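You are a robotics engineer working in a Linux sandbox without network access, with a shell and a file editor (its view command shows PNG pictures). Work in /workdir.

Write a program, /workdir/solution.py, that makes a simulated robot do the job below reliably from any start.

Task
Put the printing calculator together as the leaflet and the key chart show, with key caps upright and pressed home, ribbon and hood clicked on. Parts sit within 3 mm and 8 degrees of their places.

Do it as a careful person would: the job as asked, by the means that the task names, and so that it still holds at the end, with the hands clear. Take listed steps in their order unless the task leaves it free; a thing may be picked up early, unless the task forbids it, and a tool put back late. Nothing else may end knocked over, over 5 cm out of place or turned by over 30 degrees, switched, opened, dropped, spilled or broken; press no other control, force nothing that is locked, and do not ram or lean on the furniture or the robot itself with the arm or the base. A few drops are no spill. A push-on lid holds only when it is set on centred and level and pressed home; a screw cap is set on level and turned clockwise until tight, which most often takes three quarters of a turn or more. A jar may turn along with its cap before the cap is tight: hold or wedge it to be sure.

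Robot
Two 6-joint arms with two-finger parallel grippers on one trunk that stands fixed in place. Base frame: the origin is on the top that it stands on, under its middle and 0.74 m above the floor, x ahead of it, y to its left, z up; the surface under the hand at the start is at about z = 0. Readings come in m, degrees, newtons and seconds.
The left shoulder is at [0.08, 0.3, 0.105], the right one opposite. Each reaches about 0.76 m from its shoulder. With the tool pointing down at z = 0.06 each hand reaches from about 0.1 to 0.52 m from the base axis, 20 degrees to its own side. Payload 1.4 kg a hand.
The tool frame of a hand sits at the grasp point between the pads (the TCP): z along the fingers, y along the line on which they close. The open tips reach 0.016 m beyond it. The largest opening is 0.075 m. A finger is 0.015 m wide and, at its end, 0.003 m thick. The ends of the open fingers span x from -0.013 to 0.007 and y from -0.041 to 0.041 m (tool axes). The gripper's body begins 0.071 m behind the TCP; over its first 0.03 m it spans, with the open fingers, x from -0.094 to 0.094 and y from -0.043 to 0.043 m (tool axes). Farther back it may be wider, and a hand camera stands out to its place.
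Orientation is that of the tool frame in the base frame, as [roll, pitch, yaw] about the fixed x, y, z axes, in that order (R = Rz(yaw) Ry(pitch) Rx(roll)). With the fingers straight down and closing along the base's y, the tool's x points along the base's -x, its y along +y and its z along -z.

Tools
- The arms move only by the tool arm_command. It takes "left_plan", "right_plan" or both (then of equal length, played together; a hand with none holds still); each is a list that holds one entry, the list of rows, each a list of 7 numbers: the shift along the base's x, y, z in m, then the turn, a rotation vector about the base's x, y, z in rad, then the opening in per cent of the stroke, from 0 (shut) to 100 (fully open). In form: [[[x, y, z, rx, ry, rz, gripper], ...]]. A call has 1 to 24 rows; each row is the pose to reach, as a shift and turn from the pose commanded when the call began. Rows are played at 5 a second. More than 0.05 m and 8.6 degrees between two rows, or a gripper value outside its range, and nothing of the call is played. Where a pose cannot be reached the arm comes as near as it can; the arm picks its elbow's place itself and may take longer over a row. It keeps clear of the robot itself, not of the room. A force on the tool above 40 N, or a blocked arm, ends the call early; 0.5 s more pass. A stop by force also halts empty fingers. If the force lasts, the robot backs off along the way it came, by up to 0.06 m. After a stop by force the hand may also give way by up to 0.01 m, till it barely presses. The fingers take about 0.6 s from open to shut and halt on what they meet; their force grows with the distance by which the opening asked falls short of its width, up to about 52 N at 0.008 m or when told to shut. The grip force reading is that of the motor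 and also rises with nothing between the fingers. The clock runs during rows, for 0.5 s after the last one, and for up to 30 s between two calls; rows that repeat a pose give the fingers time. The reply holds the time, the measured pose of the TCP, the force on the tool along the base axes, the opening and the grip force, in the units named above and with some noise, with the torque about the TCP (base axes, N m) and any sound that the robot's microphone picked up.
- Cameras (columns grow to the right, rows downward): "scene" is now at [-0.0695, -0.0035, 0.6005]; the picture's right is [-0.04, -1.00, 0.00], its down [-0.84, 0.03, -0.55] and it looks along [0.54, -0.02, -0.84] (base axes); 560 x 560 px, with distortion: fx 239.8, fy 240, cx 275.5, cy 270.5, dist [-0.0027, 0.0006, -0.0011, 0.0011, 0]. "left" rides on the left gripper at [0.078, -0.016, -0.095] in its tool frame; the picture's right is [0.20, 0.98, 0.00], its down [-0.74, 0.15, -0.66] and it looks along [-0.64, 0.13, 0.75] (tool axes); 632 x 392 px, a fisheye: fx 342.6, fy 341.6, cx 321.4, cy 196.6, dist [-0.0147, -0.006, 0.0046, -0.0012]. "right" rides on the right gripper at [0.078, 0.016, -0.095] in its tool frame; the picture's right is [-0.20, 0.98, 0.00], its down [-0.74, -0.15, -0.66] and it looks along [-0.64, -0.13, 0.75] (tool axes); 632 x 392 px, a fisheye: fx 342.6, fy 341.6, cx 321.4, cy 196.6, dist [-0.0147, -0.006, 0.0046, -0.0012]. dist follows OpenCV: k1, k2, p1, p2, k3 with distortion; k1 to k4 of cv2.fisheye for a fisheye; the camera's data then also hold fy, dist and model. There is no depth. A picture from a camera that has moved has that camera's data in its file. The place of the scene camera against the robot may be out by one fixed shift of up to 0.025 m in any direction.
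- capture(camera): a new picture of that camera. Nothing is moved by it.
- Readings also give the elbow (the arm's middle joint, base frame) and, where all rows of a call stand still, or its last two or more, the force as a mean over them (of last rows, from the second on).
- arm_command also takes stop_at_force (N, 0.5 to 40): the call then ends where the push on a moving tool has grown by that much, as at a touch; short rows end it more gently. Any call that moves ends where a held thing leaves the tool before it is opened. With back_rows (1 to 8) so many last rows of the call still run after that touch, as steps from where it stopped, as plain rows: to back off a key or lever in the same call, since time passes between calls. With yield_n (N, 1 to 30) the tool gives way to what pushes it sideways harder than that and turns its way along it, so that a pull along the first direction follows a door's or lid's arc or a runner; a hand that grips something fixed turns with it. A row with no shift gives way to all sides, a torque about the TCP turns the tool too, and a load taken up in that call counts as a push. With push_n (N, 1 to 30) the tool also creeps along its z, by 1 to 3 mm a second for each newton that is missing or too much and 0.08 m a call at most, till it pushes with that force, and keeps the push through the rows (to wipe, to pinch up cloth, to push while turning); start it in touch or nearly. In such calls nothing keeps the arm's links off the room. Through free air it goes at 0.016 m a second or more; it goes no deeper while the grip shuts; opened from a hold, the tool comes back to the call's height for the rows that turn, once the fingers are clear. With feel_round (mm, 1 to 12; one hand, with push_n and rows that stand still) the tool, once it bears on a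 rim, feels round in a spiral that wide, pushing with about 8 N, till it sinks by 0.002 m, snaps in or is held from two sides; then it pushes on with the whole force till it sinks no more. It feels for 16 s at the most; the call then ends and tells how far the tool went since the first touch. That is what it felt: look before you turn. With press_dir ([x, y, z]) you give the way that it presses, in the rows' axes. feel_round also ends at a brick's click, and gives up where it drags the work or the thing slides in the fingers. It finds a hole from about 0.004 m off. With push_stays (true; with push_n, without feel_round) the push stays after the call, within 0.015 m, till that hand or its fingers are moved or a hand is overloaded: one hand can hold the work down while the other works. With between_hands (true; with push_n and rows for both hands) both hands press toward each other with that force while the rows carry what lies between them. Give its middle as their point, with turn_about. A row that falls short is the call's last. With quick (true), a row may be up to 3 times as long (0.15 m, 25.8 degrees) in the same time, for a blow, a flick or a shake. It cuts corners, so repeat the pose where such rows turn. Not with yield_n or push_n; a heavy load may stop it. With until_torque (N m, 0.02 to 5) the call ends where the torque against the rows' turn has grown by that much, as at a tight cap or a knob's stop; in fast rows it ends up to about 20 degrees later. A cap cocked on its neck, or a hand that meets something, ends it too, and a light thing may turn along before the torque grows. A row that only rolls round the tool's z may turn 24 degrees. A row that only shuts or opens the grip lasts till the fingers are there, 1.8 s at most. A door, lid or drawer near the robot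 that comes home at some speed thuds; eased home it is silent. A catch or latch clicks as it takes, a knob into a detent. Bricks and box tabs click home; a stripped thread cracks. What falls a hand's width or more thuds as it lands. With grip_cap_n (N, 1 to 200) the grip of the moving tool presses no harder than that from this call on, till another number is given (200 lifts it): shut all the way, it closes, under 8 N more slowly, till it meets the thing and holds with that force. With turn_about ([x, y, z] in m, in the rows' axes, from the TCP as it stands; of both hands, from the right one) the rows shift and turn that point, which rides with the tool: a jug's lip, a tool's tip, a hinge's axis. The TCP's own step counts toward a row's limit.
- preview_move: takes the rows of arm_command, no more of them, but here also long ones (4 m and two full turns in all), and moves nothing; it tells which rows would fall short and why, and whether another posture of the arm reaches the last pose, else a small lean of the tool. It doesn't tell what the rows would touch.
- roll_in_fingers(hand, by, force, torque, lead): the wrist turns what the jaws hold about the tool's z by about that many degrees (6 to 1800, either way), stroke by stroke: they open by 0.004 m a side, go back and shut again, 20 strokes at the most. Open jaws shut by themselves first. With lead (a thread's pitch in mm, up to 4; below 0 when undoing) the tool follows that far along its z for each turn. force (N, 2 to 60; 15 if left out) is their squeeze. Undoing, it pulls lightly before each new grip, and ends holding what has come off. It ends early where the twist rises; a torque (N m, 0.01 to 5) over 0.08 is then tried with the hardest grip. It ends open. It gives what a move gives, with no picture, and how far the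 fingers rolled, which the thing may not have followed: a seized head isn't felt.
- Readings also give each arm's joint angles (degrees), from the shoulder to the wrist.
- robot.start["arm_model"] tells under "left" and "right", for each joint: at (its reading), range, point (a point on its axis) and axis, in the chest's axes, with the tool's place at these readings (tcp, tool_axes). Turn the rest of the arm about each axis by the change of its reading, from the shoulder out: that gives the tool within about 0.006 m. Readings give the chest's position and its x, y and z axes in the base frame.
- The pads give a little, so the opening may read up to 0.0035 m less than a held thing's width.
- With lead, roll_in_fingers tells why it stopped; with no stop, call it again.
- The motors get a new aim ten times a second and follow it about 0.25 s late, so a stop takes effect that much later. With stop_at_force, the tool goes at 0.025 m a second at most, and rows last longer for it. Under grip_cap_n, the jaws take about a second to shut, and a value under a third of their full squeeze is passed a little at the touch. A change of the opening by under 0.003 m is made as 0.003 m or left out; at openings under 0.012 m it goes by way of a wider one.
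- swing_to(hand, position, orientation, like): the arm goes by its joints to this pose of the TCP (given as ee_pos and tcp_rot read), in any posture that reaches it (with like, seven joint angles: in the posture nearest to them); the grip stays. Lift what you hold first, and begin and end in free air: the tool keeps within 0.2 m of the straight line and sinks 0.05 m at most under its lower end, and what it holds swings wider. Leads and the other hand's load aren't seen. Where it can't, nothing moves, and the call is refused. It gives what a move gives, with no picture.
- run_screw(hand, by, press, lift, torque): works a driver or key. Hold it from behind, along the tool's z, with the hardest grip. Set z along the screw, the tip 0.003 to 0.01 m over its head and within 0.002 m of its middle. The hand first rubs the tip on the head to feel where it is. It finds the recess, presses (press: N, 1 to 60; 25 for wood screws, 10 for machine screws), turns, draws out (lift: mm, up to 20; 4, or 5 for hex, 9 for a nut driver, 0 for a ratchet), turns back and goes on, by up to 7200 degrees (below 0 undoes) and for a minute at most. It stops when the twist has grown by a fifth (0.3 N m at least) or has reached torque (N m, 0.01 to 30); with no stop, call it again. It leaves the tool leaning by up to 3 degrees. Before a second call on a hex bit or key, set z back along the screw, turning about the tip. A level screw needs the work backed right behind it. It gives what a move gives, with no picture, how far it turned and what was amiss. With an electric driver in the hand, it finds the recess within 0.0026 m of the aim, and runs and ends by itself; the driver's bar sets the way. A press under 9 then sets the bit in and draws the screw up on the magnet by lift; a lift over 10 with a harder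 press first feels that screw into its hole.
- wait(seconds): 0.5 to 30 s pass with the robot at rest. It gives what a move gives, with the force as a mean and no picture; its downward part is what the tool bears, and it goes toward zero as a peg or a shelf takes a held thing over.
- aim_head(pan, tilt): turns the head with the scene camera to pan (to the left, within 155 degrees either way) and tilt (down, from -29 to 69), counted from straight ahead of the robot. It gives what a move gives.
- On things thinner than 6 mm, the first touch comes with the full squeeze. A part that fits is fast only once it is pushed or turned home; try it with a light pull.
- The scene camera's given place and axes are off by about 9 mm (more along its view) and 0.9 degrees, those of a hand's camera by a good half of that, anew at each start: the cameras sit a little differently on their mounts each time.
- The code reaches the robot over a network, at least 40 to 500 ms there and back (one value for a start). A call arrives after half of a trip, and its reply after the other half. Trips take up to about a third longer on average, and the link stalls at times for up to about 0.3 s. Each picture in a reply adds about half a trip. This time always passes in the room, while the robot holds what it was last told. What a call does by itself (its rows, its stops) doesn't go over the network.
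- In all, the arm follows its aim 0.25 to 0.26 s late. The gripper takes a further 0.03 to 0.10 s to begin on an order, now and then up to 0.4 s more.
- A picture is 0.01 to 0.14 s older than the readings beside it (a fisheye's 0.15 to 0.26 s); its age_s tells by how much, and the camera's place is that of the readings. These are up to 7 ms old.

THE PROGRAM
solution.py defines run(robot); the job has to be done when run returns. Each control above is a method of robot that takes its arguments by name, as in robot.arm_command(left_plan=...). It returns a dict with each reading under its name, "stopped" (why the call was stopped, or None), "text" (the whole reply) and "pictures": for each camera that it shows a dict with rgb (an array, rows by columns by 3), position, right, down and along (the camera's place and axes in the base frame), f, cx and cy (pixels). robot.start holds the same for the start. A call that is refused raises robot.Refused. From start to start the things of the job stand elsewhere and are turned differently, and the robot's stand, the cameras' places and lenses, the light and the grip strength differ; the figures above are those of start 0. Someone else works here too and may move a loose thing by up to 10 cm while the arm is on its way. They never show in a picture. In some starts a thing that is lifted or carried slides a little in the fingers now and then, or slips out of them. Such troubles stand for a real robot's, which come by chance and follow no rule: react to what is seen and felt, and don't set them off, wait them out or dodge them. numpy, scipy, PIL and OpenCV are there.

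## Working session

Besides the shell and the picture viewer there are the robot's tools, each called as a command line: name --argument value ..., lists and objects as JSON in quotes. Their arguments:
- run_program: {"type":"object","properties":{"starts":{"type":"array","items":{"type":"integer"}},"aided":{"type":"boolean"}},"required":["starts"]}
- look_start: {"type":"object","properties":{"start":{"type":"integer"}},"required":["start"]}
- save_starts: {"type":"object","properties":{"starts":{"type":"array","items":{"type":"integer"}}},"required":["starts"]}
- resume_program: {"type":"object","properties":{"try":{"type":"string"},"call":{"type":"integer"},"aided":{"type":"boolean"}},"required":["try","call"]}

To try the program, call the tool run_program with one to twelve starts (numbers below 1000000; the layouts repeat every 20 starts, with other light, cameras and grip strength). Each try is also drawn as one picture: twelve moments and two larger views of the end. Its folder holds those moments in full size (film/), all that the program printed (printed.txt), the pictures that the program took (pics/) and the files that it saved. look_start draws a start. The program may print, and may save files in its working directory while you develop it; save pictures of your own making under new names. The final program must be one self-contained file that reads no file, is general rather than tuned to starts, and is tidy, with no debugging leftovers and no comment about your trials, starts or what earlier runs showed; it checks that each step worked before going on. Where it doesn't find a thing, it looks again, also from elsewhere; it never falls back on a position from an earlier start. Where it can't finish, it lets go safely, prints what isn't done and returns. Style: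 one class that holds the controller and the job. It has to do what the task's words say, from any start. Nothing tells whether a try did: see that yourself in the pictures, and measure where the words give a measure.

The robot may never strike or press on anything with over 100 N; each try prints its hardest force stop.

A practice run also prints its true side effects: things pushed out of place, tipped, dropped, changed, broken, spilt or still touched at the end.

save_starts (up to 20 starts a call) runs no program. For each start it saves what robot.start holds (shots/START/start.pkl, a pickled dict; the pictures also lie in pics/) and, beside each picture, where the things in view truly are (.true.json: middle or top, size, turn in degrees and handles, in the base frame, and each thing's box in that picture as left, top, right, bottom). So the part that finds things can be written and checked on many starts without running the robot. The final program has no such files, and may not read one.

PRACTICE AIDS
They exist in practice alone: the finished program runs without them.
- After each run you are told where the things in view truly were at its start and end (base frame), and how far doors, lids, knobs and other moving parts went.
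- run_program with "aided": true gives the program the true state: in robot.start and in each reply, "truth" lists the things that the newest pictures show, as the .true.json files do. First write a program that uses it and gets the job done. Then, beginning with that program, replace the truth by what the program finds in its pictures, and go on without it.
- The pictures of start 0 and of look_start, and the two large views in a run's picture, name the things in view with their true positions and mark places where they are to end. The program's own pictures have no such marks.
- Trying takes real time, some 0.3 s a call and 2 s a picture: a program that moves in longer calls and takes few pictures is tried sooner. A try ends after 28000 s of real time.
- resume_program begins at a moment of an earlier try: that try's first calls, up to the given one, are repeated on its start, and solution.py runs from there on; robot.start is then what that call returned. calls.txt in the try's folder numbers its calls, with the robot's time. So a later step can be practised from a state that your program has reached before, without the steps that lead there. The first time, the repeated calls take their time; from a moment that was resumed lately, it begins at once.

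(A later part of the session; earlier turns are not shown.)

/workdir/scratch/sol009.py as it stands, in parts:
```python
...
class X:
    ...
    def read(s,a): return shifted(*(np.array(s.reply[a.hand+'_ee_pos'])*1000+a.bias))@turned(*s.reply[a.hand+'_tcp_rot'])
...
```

run_program --starts '[512,513,514,515,516,517,518,519,7428,20434,91343,655221]' --aided false

```text
start 512: the program ran to its end; ended at 926 s after 430 calls; force stops 0; side effects: none; picture: runs/045_start512/film.png
truly, at the start (base frame, m): paper roll middle [0.34, -0.185, 0.028], turned -90.0 degrees; zero key cap middle [0.234, 0.243, 0.011], turned -101.0 degrees; one key cap middle [0.352, 0.237, 0.011], turned -94.0 degrees; two key cap middle [0.255, -0.17, 0.011], turned 6.0 degrees; three key cap middle [0.409, 0.174, 0.011], turned -97.0 degrees; four key cap middle [0.292, 0.24, 0.011], turned -180.0 degrees; five key cap middle [0.414, 0.294, 0.011], turned -100.0 degrees; six key cap middle [0.255, -0.29, 0.011], turned -90.0 degrees; seven key cap middle [0.349, 0.177, 0.011], turned 4.0 degrees; eight key cap middle [0.255, -0.23, 0.011], turned -93.0 degrees; nine key cap middle [0.354, 0.297, 0.011], turned -179.0 degrees; total key cap middle [0.289, 0.18, 0.011], turned -99.0 degrees; plus key cap middle [0.412, 0.234, 0.011], turned -92.0 degrees; minus key cap middle [0.294, 0.3, 0.011], turned 5.0 degrees; ribbon cassette middle [0.34, -0.285, 0.012], turned -90.0 degrees; printer hood middle [0.423, -0.23, 0.016], turned -90.0 degrees
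truly, at the end (base frame, m): paper roll middle [0.456, 0.0, 0.078], turned -90.0 degrees; zero key cap middle [0.245, 0.021, 0.04], turned -90.0 degrees; one key cap middle [0.276, 0.052, 0.046], turned -90.0 degrees; two key cap middle [0.276, 0.021, 0.046], turned -90.0 degrees; three key cap middle [0.276, -0.01, 0.046], turned -90.0 degrees; four key cap middle [0.307, 0.052, 0.052], turned -90.0 degrees; five key cap middle [0.307, 0.021, 0.052], turned -90.0 degrees; six key cap middle [0.307, -0.01, 0.052], turned -90.0 degrees; seven key cap middle [0.338, 0.052, 0.058], turned -90.0 degrees; eight key cap middle [0.338, 0.021, 0.058], turned -90.0 degrees; nine key cap middle [0.338, -0.01, 0.058], turned -90.0 degrees; total key cap middle [0.276, -0.05, 0.046], turned -90.0 degrees; plus key cap middle [0.307, -0.05, 0.052], turned -90.0 degrees; minus key cap middle [0.338, -0.05, 0.058], turned -90.0 degrees; printer hood middle [0.389, 0.0, 0.062], turned -90.0 degrees; hood tray middle [0.34, -0.23, 0.006], turned -90.0 degrees
the calculator is put together

start 513: the program ran to its end; ended at 868 s after 435 calls; force stops 0; side effects: none; picture: runs/045_start513/film.png
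truly, at the start (base frame, m): paper roll middle [0.34, -0.085, 0.028], turned -90.0 degrees; zero key cap middle [0.236, 0.338, 0.011], turned -96.0 degrees; one key cap middle [0.354, 0.342, 0.011], turned -89.0 degrees; two key cap middle [0.255, -0.07, 0.011], turned 6.0 degrees; three key cap middle [0.416, 0.285, 0.011], turned -92.0 degrees; four key cap middle [0.294, 0.34, 0.011], turned -175.0 degrees; five key cap middle [0.411, 0.405, 0.011], turned -95.0 degrees; six key cap middle [0.255, -0.19, 0.011], turned -90.0 degrees; seven key cap middle [0.356, 0.283, 0.011], turned 9.0 degrees; eight key cap middle [0.255, -0.13, 0.011], turned -93.0 degrees; nine key cap middle [0.351, 0.402, 0.011], turned -174.0 degrees; total key cap middle [0.296, 0.28, 0.011], turned -94.0 degrees; plus key cap middle [0.414, 0.345, 0.011], turned -87.0 degrees; minus key cap middle [0.291, 0.4, 0.011], turned 10.0 degrees; ribbon cassette middle [0.34, -0.185, 0.012], turned -90.0 degrees; printer hood middle [0.423, -0.13, 0.016], turned -90.0 degrees
truly, at the end (base frame, m): paper roll middle [0.457, 0.1, 0.078], turned -90.0 degrees; zero key cap middle [0.245, 0.121, 0.04], turned -89.0 degrees; one key cap middle [0.276, 0.152, 0.046], turned -90.0 degrees; two key cap middle [0.276, 0.121, 0.046], turned -90.0 degrees; three key cap middle [0.276, 0.09, 0.046], turned -90.0 degrees; four key cap middle [0.307, 0.152, 0.052], turned -90.0 degrees; five key cap middle [0.307, 0.121, 0.052], turned -90.0 degrees; six key cap middle [0.307, 0.09, 0.052], turned -89.0 degrees; seven key cap middle [0.338, 0.152, 0.058], turned -90.0 degrees; eight key cap middle [0.338, 0.121, 0.058], turned -89.0 degrees; nine key cap middle [0.338, 0.09, 0.058], turned -90.0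 degrees; total key cap middle [0.276, 0.05, 0.046], turned -90.0 degrees; plus key cap middle [0.307, 0.05, 0.052], turned -90.0 degrees; minus key cap middle [0.338, 0.05, 0.058], turned -90.0 degrees; printer hood middle [0.389, 0.1, 0.062], turned -90.0 degrees; key tray middle [0.334, 0.341, 0.006], turned -88.0 degrees
the calculator is put together

start 514: the program ran to its end; ended at 954 s after 464 calls; force stops 0; side effects: none; picture: runs/045_start514/film.png
truly, at the start (base frame, m): paper roll middle [0.34, -0.285, 0.028], turned -90.0 degrees; zero key cap middle [0.241, 0.156, 0.011], turned -98.0 degrees; one key cap middle [0.359, 0.156, 0.011], turned -91.0 degrees; two key cap middle [0.255, -0.27, 0.011], turned 6.0 degrees; three key cap middle [0.42, 0.096, 0.011], turned -94.0 degrees; four key cap middle [0.299, 0.156, 0.011], turned -177.0 degrees; five key cap middle [0.419, 0.216, 0.011], turned -97.0 degrees; six key cap middle [0.255, -0.39, 0.011], turned -90.0 degrees; seven key cap middle [0.36, 0.096, 0.011], turned 7.0 degrees; eight key cap middle [0.255, -0.33, 0.011], turned -93.0 degrees; nine key cap middle [0.359, 0.216, 0.011], turned -176.0 degrees; total key cap middle [0.3, 0.096, 0.011], turned -96.0 degrees; plus key cap middle [0.419, 0.156, 0.011], turned -89.0 degrees; minus key cap middle [0.299, 0.216, 0.011], turned 8.0 degrees; ribbon cassette middle [0.34, -0.385, 0.012], turned -90.0 degrees; printer hood middle [0.423, -0.33, 0.016], turned -90.0 degrees
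truly, at the end (base frame, m): paper roll middle [0.458, -0.1, 0.078], turned -90.0 degrees; zero key cap middle [0.245, -0.079, 0.04], turned -89.0 degrees; one key cap middle [0.276, -0.048, 0.046], turned -90.0 degrees; two key cap middle [0.276, -0.079, 0.046], turned -90.0 degrees; three key cap middle [0.276, -0.11, 0.046], turned -91.0 degrees; four key cap middle [0.307, -0.048, 0.052], turned -90.0 degrees; five key cap middle [0.307, -0.079, 0.052], turned -89.0 degrees; six key cap middle [0.307, -0.11, 0.052], turned -90.0 degrees; seven key cap middle [0.338, -0.048, 0.058], turned -90.0 degrees; eight key cap middle [0.338, -0.079, 0.058], turned -90.0 degrees; nine key cap middle [0.338, -0.11, 0.058], turned -89.0 degrees; total key cap middle [0.276, -0.15, 0.046], turned -90.0 degrees; plus key cap middle [0.307, -0.15, 0.052], turned -89.0 degrees; minus key cap middle [0.338, -0.15, 0.058], turned -89.0 degrees; printer hood middle [0.389, -0.1, 0.062], turned -90.0 degrees; hood tray middle [0.34, -0.33, 0.006], turned -90.0 degrees
the calculator is put together

start 515: the program ran to its end; ended at 804 s after 420 calls; force stops 0; side effects: none; picture: runs/045_start515/film.png
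truly, at the start (base frame, m): paper roll middle [0.34, -0.085, 0.028], turned -90.0 degrees; zero key cap middle [0.231, 0.328, 0.011], turned -99.0 degrees; one key cap middle [0.349, 0.325, 0.011], turned -92.0 degrees; two key cap middle [0.255, -0.07, 0.011], turned 6.0 degrees; three key cap middle [0.408, 0.263, 0.011], turned -95.0 degrees; four key cap middle [0.289, 0.326, 0.011], turned -178.0 degrees; five key cap middle [0.411, 0.383, 0.011], turned -98.0 degrees; six key cap middle [0.255, -0.19, 0.011], turned -90.0 degrees; seven key cap middle [0.348, 0.265, 0.011], turned 6.0 degrees; eight key cap middle [0.255, -0.13, 0.011], turned -93.0 degrees; nine key cap middle [0.351, 0.385, 0.011], turned -177.0 degrees; total key cap middle [0.288, 0.266, 0.011], turned -97.0 degrees; plus key cap middle [0.409, 0.323, 0.011], turned -90.0 degrees; minus key cap middle [0.291, 0.386, 0.011], turned 7.0 degrees; ribbon cassette middle [0.34, -0.185, 0.012], turned -90.0 degrees; printer hood middle [0.423, -0.13, 0.016], turned -90.0 degrees
truly, at the end (base frame, m): paper roll middle [0.457, 0.1, 0.078], turned -90.0 degrees; zero key cap middle [0.245, 0.121, 0.04], turned -90.0 degrees; one key cap middle [0.276, 0.152, 0.046], turned -91.0 degrees; two key cap middle [0.276, 0.121, 0.046], turned -91.0 degrees; three key cap middle [0.276, 0.09, 0.046], turned -90.0 degrees; four key cap middle [0.307, 0.152, 0.052], turned -91.0 degrees; five key cap middle [0.307, 0.121, 0.052], turned -90.0 degrees; six key cap middle [0.307, 0.09, 0.052], turned -90.0 degrees; seven key cap middle [0.338, 0.152, 0.058], turned -90.0 degrees; eight key cap middle [0.338, 0.121, 0.058], turned -90.0 degrees; nine key cap middle [0.338, 0.09, 0.058], turned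 -90.0 degrees; total key cap middle [0.276, 0.05, 0.046], turned -90.0 degrees; plus key cap middle [0.307, 0.05, 0.052], turned -90.0 degrees; minus key cap middle [0.338, 0.05, 0.058], turned -90.0 degrees; printer hood middle [0.389, 0.1, 0.062], turned -90.0 degrees; key tray middle [0.33, 0.325, 0.006], turned -91.0 degrees
the calculator is put together

start 516: the program ran to its end; ended at 896 s after 428 calls; force stops 0; side effects: none; picture: runs/045_start516/film.png
truly, at the start (base frame, m): paper roll middle [0.34, -0.185, 0.028], turned -90.0 degrees; zero key cap middle [0.229, 0.262, 0.011], turned -103.0 degrees; one key cap middle [0.347, 0.253, 0.011], turned -96.0 degrees; two key cap middle [0.255, -0.17, 0.011], turned 6.0 degrees; three key cap middle [0.401, 0.188, 0.011], turned -99.0 degrees; four key cap middle [0.287, 0.258, 0.011], turned 178.0 degrees; five key cap middle [0.411, 0.307, 0.011], turned -102.0 degrees; six key cap middle [0.255, -0.29, 0.011], turned -90.0 degrees; seven key cap middle [0.342, 0.193, 0.011], turned 2.0 degrees; eight key cap middle [0.255, -0.23, 0.011], turned -93.0 degrees; nine key cap middle [0.352, 0.312, 0.011], turned 179.0 degrees; total key cap middle [0.282, 0.198, 0.011], turned -101.0 degrees; plus key cap middle [0.406, 0.248, 0.011], turned -94.0 degrees; minus key cap middle [0.292, 0.317, 0.011], turned 3.0 degrees; ribbon cassette middle [0.34, -0.285, 0.012], turned -90.0 degrees; printer hood middle [0.423, -0.23, 0.016], turned -90.0 degrees
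truly, at the end (base frame, m): paper roll middle [0.457, 0.0, 0.078], turned -90.0 degrees; zero key cap middle [0.245, 0.021, 0.04], turned -90.0 degrees; one key cap middle [0.276, 0.052, 0.046], turned -91.0 degrees; two key cap middle [0.276, 0.021, 0.046], turned -90.0 degrees; three key cap middle [0.276, -0.01, 0.046], turned -90.0 degrees; four key cap middle [0.307, 0.052, 0.052], turned -90.0 degrees; five key cap middle [0.307, 0.021, 0.052], turned -90.0 degrees; six key cap middle [0.307, -0.01, 0.052], turned -90.0 degrees; seven key cap middle [0.338, 0.052, 0.058], turned -90.0 degrees; eight key cap middle [0.338, 0.021, 0.058], turned -90.0 degrees; nine key cap middle [0.338, -0.01, 0.058], turned -90.0 degrees; total key cap middle [0.276, -0.05, 0.046], turned -90.0 degrees; plus key cap middle [0.307, -0.05, 0.052], turned -90.0 degrees; minus key cap middle [0.338, -0.05, 0.058], turned -90.0 degrees; printer hood middle [0.389, 0.0, 0.062], turned -90.0 degrees; key tray middle [0.327, 0.254, 0.006], turned -95.0 degrees
the calculator is put together

start 517: the program ran to its end; ended at 893 s after 423 calls; force stops 0; side effects: none; picture: runs/045_start517/film.png
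truly, at the start (base frame, m): paper roll middle [0.34, -0.185, 0.028], turned -90.0 degrees; zero key cap middle [0.242, 0.23, 0.011], turned -98.0 degrees; one key cap middle [0.36, 0.23, 0.011], turned -91.0 degrees; two key cap middle [0.255, -0.17, 0.011], turned 6.0 degrees; three key cap middle [0.42, 0.17, 0.011], turned -94.0 degrees; four key cap middle [0.3, 0.23, 0.011], turned -177.0 degrees; five key cap middle [0.42, 0.29, 0.011], turned -97.0 degrees; six key cap middle [0.255, -0.29, 0.011], turned -90.0 degrees; seven key cap middle [0.36, 0.17, 0.011], turned 7.0 degrees; eight key cap middle [0.255, -0.23, 0.011], turned -93.0 degrees; nine key cap middle [0.36, 0.29, 0.011], turned -176.0 degrees; total key cap middle [0.3, 0.17, 0.011], turned -96.0 degrees; plus key cap middle [0.42, 0.23, 0.011], turned -89.0 degrees; minus key cap middle [0.3, 0.29, 0.011], turned 8.0 degrees; ribbon cassette middle [0.34, -0.285, 0.012], turned -90.0 degrees; printer hood middle [0.423, -0.23, 0.016], turned -90.0 degrees
truly, at the end (base frame, m): paper roll middle [0.457, -0.001, 0.078], turned -90.0 degrees; zero key cap middle [0.245, 0.021, 0.04], turned -90.0 degrees; one key cap middle [0.276, 0.052, 0.046], turned -90.0 degrees; two key cap middle [0.276, 0.021, 0.046], turned -90.0 degrees; three key cap middle [0.276, -0.01, 0.046], turned -90.0 degrees; four key cap middle [0.307, 0.052, 0.052], turned -90.0 degrees; five key cap middle [0.307, 0.021, 0.052], turned -90.0 degrees; six key cap middle [0.307, -0.01, 0.052], turned -90.0 degrees; seven key cap middle [0.338, 0.052, 0.058], turned -90.0 degrees; eight key cap middle [0.338, 0.021, 0.058], turned -90.0 degrees; nine key cap middle [0.338, -0.01, 0.058], turned -90.0 degrees;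 total key cap middle [0.276, -0.05, 0.046], turned -90.0 degrees; plus key cap middle [0.307, -0.05, 0.052], turned -89.0 degrees; minus key cap middle [0.338, -0.05, 0.058], turned -90.0 degrees; printer hood middle [0.389, 0.0, 0.062], turned -90.0 degrees; hood tray middle [0.34, -0.23, 0.006], turned -90.0 degrees
the calculator is put together

start 518: the program ran to its end; ended at 942 s after 422 calls; force stops 0; side effects: none; picture: runs/045_start518/film.png
truly, at the start (base frame, m): paper roll middle [0.34, -0.085, 0.028], turned -90.0 degrees; zero key cap middle [0.234, 0.344, 0.011], turned -96.0 degrees; one key cap middle [0.352, 0.348, 0.011], turned -89.0 degrees; two key cap middle [0.255, -0.07, 0.011], turned 6.0 degrees; three key cap middle [0.414, 0.291, 0.011], turned -92.0 degrees; four key cap middle [0.292, 0.346, 0.011], turned -175.0 degrees; five key cap middle [0.41, 0.411, 0.011], turned -95.0 degrees; six key cap middle [0.255, -0.19, 0.011], turned -90.0 degrees; seven key cap middle [0.354, 0.288, 0.011], turned 9.0 degrees; eight key cap middle [0.255, -0.13, 0.011], turned -93.0 degrees; nine key cap middle [0.35, 0.408, 0.011], turned -174.0 degrees; total key cap middle [0.294, 0.286, 0.011], turned -94.0 degrees; plus key cap middle [0.412, 0.351, 0.011], turned -87.0 degrees; minus key cap middle [0.29, 0.406, 0.011], turned 10.0 degrees; ribbon cassette middle [0.34, -0.185, 0.012], turned -90.0 degrees; printer hood middle [0.423, -0.13, 0.016], turned -90.0 degrees
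truly, at the end (base frame, m): paper roll middle [0.457, 0.1, 0.078], turned -90.0 degrees; zero key cap middle [0.245, 0.121, 0.04], turned -89.0 degrees; one key cap middle [0.276, 0.152, 0.046], turned -91.0 degrees; two key cap middle [0.276, 0.121, 0.046], turned -91.0 degrees; three key cap middle [0.276, 0.09, 0.046], turned -90.0 degrees; four key cap middle [0.307, 0.152, 0.052], turned -90.0 degrees; five key cap middle [0.307, 0.121, 0.052], turned -90.0 degrees; six key cap middle [0.307, 0.09, 0.052], turned -90.0 degrees; seven key cap middle [0.338, 0.152, 0.058], turned -90.0 degrees; eight key cap middle [0.338, 0.121, 0.058], turned -90.0 degrees; nine key cap middle [0.338, 0.09, 0.058], turned -90.0 degrees; total key cap middle [0.276, 0.05, 0.046], turned -90.0 degrees; plus key cap middle [0.307, 0.05, 0.052], turned -91.0 degrees; minus key cap middle [0.338, 0.05, 0.058], turned -90.0 degrees; printer hood middle [0.389, 0.1, 0.062], turned -90.0 degrees; key tray middle [0.332, 0.347, 0.006], turned -88.0 degrees
the calculator is put together

start 519: the program ran to its end; ended at 829 s after 426 calls; force stops 0; side effects: none; picture: runs/045_start519/film.png
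truly, at the start (base frame, m): paper roll middle [0.34, -0.185, 0.028], turned -90.0 degrees; zero key cap middle [0.237, 0.247, 0.011], turned -96.0 degrees; one key cap middle [0.355, 0.25, 0.011], turned -89.0 degrees; two key cap middle [0.255, -0.17, 0.011], turned 6.0 degrees; three key cap middle [0.416, 0.192, 0.011], turned -92.0 degrees; four key cap middle [0.295, 0.248, 0.011], turned -175.0 degrees; five key cap middle [0.413, 0.312, 0.011], turned -95.0 degrees; six key cap middle [0.255, -0.29, 0.011], turned -90.0 degrees; seven key cap middle [0.356, 0.19, 0.011], turned 9.0 degrees; eight key cap middle [0.255, -0.23, 0.011], turned -93.0 degrees; nine key cap middle [0.353, 0.31, 0.011], turned -174.0 degrees; total key cap middle [0.296, 0.188, 0.011], turned -94.0 degrees; plus key cap middle [0.415, 0.252, 0.011], turned -87.0 degrees; minus key cap middle [0.293, 0.308, 0.011], turned 10.0 degrees; ribbon cassette middle [0.34, -0.285, 0.012], turned -90.0 degrees; printer hood middle [0.423, -0.23, 0.016], turned -90.0 degrees
truly, at the end (base frame, m): paper roll middle [0.458, 0.0, 0.078], turned -90.0 degrees; zero key cap middle [0.245, 0.021, 0.04], turned -90.0 degrees; one key cap middle [0.276, 0.052, 0.046], turned -91.0 degrees; two key cap middle [0.276, 0.021, 0.046], turned -90.0 degrees; three key cap middle [0.276, -0.01, 0.046], turned -90.0 degrees; four key cap middle [0.307, 0.052, 0.052], turned -90.0 degrees; five key cap middle [0.307, 0.021, 0.052], turned -90.0 degrees; six key cap middle [0.307, -0.01, 0.052], turned -90.0 degrees; seven key cap middle [0.338, 0.052, 0.058], turned -89.0 degrees; eight key cap middle [0.338, 0.021, 0.058], turned -90.0 degrees; nine key cap middle [0.338, -0.01, 0.058], turned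 -89.0 degrees; total key cap middle [0.276, -0.05, 0.046], turned -89.0 degrees; plus key cap middle [0.307, -0.05, 0.052], turned -90.0 degrees; minus key cap middle [0.338, -0.05, 0.058], turned -91.0 degrees; printer hood middle [0.389, 0.0, 0.062], turned -90.0 degrees; key tray middle [0.334, 0.25, 0.006], turned -88.0 degrees
the calculator is put together

start 7428: the program ran to its end; ended at 995 s after 454 calls; force stops 0; side effects: none; picture: runs/045_start7428/film.png
truly, at the start (base frame, m): paper roll middle [0.34, -0.135, 0.028], turned -90.0 degrees; zero key cap middle [0.242, 0.28, 0.011], turned -98.0 degrees; one key cap middle [0.36, 0.28, 0.011], turned -91.0 degrees; two key cap middle [0.255, -0.12, 0.011], turned 6.0 degrees; three key cap middle [0.42, 0.22, 0.011], turned -94.0 degrees; four key cap middle [0.3, 0.28, 0.011], turned -177.0 degrees; five key cap middle [0.42, 0.34, 0.011], turned -97.0 degrees; six key cap middle [0.255, -0.24, 0.011], turned -90.0 degrees; seven key cap middle [0.36, 0.22, 0.011], turned 7.0 degrees; eight key cap middle [0.255, -0.18, 0.011], turned -93.0 degrees; nine key cap middle [0.36, 0.34, 0.011], turned -176.0 degrees; total key cap middle [0.3, 0.22, 0.011], turned -96.0 degrees; plus key cap middle [0.42, 0.28, 0.011], turned -89.0 degrees; minus key cap middle [0.3, 0.34, 0.011], turned 8.0 degrees; ribbon cassette middle [0.34, -0.235, 0.012], turned -90.0 degrees; printer hood middle [0.423, -0.18, 0.016], turned -90.0 degrees
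truly, at the end (base frame, m): paper roll middle [0.457, 0.05, 0.078], turned -90.0 degrees; zero key cap middle [0.245, 0.071, 0.04], turned -91.0 degrees; one key cap middle [0.276, 0.102, 0.046], turned -91.0 degrees; two key cap middle [0.276, 0.071, 0.046], turned -90.0 degrees; three key cap middle [0.276, 0.04, 0.046], turned -90.0 degrees; four key cap middle [0.307, 0.102, 0.052], turned -91.0 degrees; five key cap middle [0.307, 0.071, 0.052], turned -90.0 degrees; six key cap middle [0.307, 0.04, 0.052], turned -90.0 degrees; seven key cap middle [0.338, 0.102, 0.058], turned -90.0 degrees; eight key cap middle [0.338, 0.071, 0.058], turned -90.0 degrees; nine key cap middle [0.338, 0.04, 0.058], turned -90.0 degrees; total key cap middle [0.276, 0.0, 0.046], turned -90.0 degrees; plus key cap middle [0.307, 0.0, 0.052], turned -90.0 degrees; minus key cap middle [0.338, 0.0, 0.058], turned -90.0 degrees; printer hood middle [0.389, 0.05, 0.062], turned -90.0 degrees; key tray middle [0.34, 0.28, 0.006], turned -90.0 degrees
the calculator is put together

start 20434: the program ran to its end; ended at 881 s after 450 calls; force stops 0; side effects: none; picture: runs/045_start20434/film.png
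truly, at the start (base frame, m): paper roll middle [0.34, -0.285, 0.028], turned -90.0 degrees; zero key cap middle [0.241, 0.156, 0.011], turned -98.0 degrees; one key cap middle [0.359, 0.156, 0.011], turned -91.0 degrees; two key cap middle [0.255, -0.27, 0.011], turned 6.0 degrees; three key cap middle [0.42, 0.096, 0.011], turned -94.0 degrees; four key cap middle [0.299, 0.156, 0.011], turned -177.0 degrees; five key cap middle [0.419, 0.216, 0.011], turned -97.0 degrees; six key cap middle [0.255, -0.39, 0.011], turned -90.0 degrees; seven key cap middle [0.36, 0.096, 0.011], turned 7.0 degrees; eight key cap middle [0.255, -0.33, 0.011], turned -93.0 degrees; nine key cap middle [0.359, 0.216, 0.011], turned -176.0 degrees; total key cap middle [0.3, 0.096, 0.011], turned -96.0 degrees; plus key cap middle [0.419, 0.156, 0.011], turned -89.0 degrees; minus key cap middle [0.299, 0.216, 0.011], turned 8.0 degrees; ribbon cassette middle [0.34, -0.385, 0.012], turned -90.0 degrees; printer hood middle [0.423, -0.33, 0.016], turned -90.0 degrees
truly, at the end (base frame, m): paper roll middle [0.457, -0.1, 0.078], turned -90.0 degrees; zero key cap middle [0.245, -0.079, 0.04], turned -90.0 degrees; one key cap middle [0.276, -0.048, 0.046], turned -90.0 degrees; two key cap middle [0.276, -0.079, 0.046], turned -89.0 degrees; three key cap middle [0.276, -0.11, 0.046], turned -90.0 degrees; four key cap middle [0.307, -0.048, 0.052], turned -90.0 degrees; five key cap middle [0.307, -0.079, 0.052], turned -90.0 degrees; six key cap middle [0.307, -0.11, 0.052], turned -90.0 degrees; seven key cap middle [0.338, -0.048, 0.058], turned -90.0 degrees; eight key cap middle [0.338, -0.079, 0.058], turned -90.0 degrees; nine key cap middle [0.338, -0.11, 0.058],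 turned -91.0 degrees; total key cap middle [0.276, -0.15, 0.046], turned -91.0 degrees; plus key cap middle [0.307, -0.15, 0.052], turned -90.0 degrees; minus key cap middle [0.338, -0.15, 0.058], turned -90.0 degrees; printer hood middle [0.389, -0.1, 0.062], turned -90.0 degrees; hood tray middle [0.34, -0.33, 0.006], turned -90.0 degrees
the calculator is put together

start 91343: the program ran to its end; ended at 927 s after 441 calls; force stops 0; side effects: none; picture: runs/045_start91343/film.png
truly, at the start (base frame, m): paper roll middle [0.34, -0.085, 0.028], turned -90.0 degrees; zero key cap middle [0.224, 0.333, 0.011], turned -98.0 degrees; one key cap middle [0.342, 0.334, 0.011], turned -91.0 degrees; two key cap middle [0.255, -0.07, 0.011], turned 6.0 degrees; three key cap middle [0.402, 0.274, 0.011], turned -94.0 degrees; four key cap middle [0.282, 0.333, 0.011], turned -177.0 degrees; five key cap middle [0.401, 0.394, 0.011], turned -97.0 degrees; six key cap middle [0.255, -0.19, 0.011], turned -90.0 degrees; seven key cap middle [0.342, 0.274, 0.011], turned 7.0 degrees; eight key cap middle [0.255, -0.13, 0.011], turned -93.0 degrees; nine key cap middle [0.341, 0.394, 0.011], turned -176.0 degrees; total key cap middle [0.282, 0.273, 0.011], turned -96.0 degrees; plus key cap middle [0.402, 0.334, 0.011], turned -89.0 degrees; minus key cap middle [0.281, 0.393, 0.011], turned 8.0 degrees; ribbon cassette middle [0.34, -0.185, 0.012], turned -90.0 degrees; printer hood middle [0.423, -0.13, 0.016], turned -90.0 degrees
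truly, at the end (base frame, m): paper roll middle [0.458, 0.1, 0.078], turned -90.0 degrees; zero key cap middle [0.245, 0.121, 0.04], turned -90.0 degrees; one key cap middle [0.276, 0.152, 0.046], turned -90.0 degrees; two key cap middle [0.276, 0.121, 0.046], turned -90.0 degrees; three key cap middle [0.276, 0.09, 0.046], turned -90.0 degrees; four key cap middle [0.307, 0.152, 0.052], turned -90.0 degrees; five key cap middle [0.307, 0.121, 0.052], turned -90.0 degrees; six key cap middle [0.307, 0.09, 0.052], turned -89.0 degrees; seven key cap middle [0.338, 0.152, 0.058], turned -90.0 degrees; eight key cap middle [0.338, 0.121, 0.058], turned -90.0 degrees; nine key cap middle [0.338, 0.09, 0.058], turned -90.0 degrees; total key cap middle [0.276, 0.05, 0.046], turned -91.0 degrees; plus key cap middle [0.307, 0.05, 0.052], turned -90.0 degrees; minus key cap middle [0.338, 0.05, 0.058], turned -90.0 degrees; printer hood middle [0.389, 0.1, 0.062], turned -90.0 degrees; key tray middle [0.322, 0.333, 0.006], turned -90.0 degrees
the calculator is put together

start 655221: the program ran to its end; ended at 837 s after 429 calls; force stops 0; side effects: none; picture: runs/045_start655221/film.png
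truly, at the start (base frame, m): paper roll middle [0.34, -0.235, 0.028], turned -90.0 degrees; zero key cap middle [0.242, 0.18, 0.011], turned -98.0 degrees; one key cap middle [0.36, 0.18, 0.011], turned -91.0 degrees; two key cap middle [0.255, -0.22, 0.011], turned 6.0 degrees; three key cap middle [0.42, 0.12, 0.011], turned -94.0 degrees; four key cap middle [0.3, 0.18, 0.011], turned -177.0 degrees; five key cap middle [0.42, 0.24, 0.011], turned -97.0 degrees; six key cap middle [0.255, -0.34, 0.011], turned -90.0 degrees; seven key cap middle [0.36, 0.12, 0.011], turned 7.0 degrees; eight key cap middle [0.255, -0.28, 0.011], turned -93.0 degrees; nine key cap middle [0.36, 0.24, 0.011], turned -176.0 degrees; total key cap middle [0.3, 0.12, 0.011], turned -96.0 degrees; plus key cap middle [0.42, 0.18, 0.011], turned -89.0 degrees; minus key cap middle [0.3, 0.24, 0.011], turned 8.0 degrees; ribbon cassette middle [0.34, -0.335, 0.012], turned -90.0 degrees; printer hood middle [0.423, -0.28, 0.016], turned -90.0 degrees
truly, at the end (base frame, m): paper roll middle [0.457, -0.052, 0.078], turned -90.0 degrees; zero key cap middle [0.245, -0.029, 0.04], turned -89.0 degrees; one key cap middle [0.276, 0.002, 0.046], turned -90.0 degrees; two key cap middle [0.276, -0.029, 0.046], turned -90.0 degrees; three key cap middle [0.276, -0.06, 0.046], turned -90.0 degrees; four key cap middle [0.307, 0.002, 0.052], turned -90.0 degrees; five key cap middle [0.307, -0.029, 0.052], turned -90.0 degrees; six key cap middle [0.307, -0.06, 0.052], turned -89.0 degrees; seven key cap middle [0.338, 0.002, 0.058], turned -90.0 degrees; eight key cap middle [0.338, -0.029, 0.058], turned -90.0 degrees; nine key cap middle [0.338, -0.06, 0.058], turned -90.0 degrees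; total key cap middle [0.276, -0.1, 0.046], turned -90.0 degrees; plus key cap middle [0.307, -0.1, 0.052], turned -89.0 degrees; minus key cap middle [0.338, -0.1, 0.058], turned -89.0 degrees; printer hood middle [0.389, -0.05, 0.062], turned -90.0 degrees; hood tray middle [0.34, -0.28, 0.006], turned -90.0 degrees
the calculator is put together
```

```bash
cd /workdir; md5sum solution.py runs/044_start500/solution.py runs/045_start655221/solution.py; awk 'length>120' solution.py | wc -l; grep -nE "open\(|pickle|truth|imwrite|TODO|trial|debug" solution.py; grep -n "print(" solution.py; cat runs/04[45]_start*/printed.txt | sort | uniq -c; ls runs/045_start655221/pics | grep png | tail -3
python - <<'E'
import ast,re,cv2,glob,numpy as np
src=open('/workdir/solution.py').read(); t=ast.parse(src)
names=[n.name for n in ast.walk(t) if isinstance(n,(ast.FunctionDef,ast.ClassDef))]+[x.id for n in t.body if isinstance(n,ast.Assign) for tg in n.targets for x in ast.walk(tg) if isinstance(x,ast.Name)]
print('unused:',[n for n in names if len(re.findall(r'\b'+n+r'\b',src))<2])
ims=[cv2.imread(sorted(glob.glob(f'/workdir/runs/{r}/pics/*.png'))[-2]) for r in ('045_start655221','045_start514','044_start502','045_start91343')]
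print([i.shape for i in ims]); cv2.imwrite('/workdir/scratch/o.png',np.vstack([np.hstack(ims[:2]),np.hstack(ims[2:])]))
E
```

```text
fc89f295292228680ff32d8da4088054  solution.py
fc89f295292228680ff32d8da4088054  runs/044_start500/solution.py
fc89f295292228680ff32d8da4088054  runs/045_start655221/solution.py
0
1594:            print('setback:', setback)
1642:        print('not done, still to be fitted: ' + ' '.join(missing) if missing else 'the calculator is put together')
     24 the calculator is put together
460_left.png
465_right.png
468_right.png
unused: ['__init__']
[(392, 632, 3), (392, 632, 3), (392, 632, 3), (392, 632, 3)]
```

View /workdir/scratch/o.png

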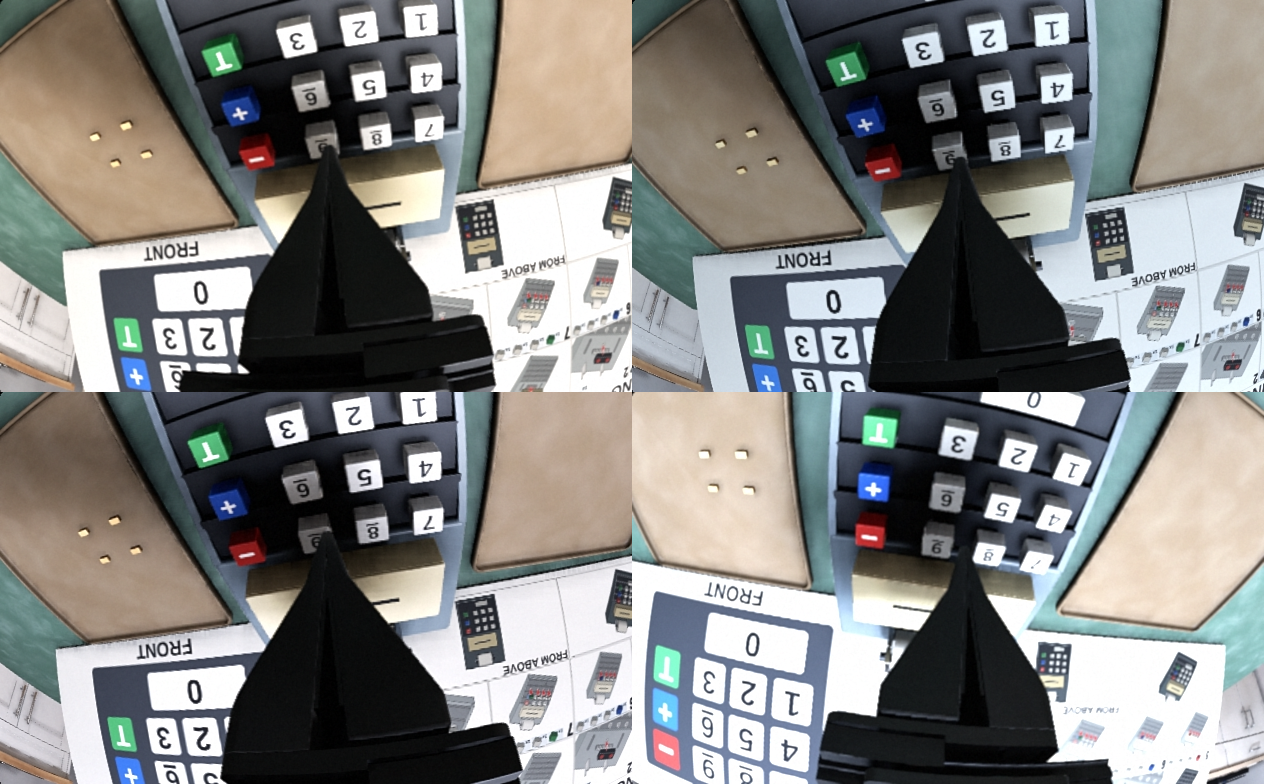

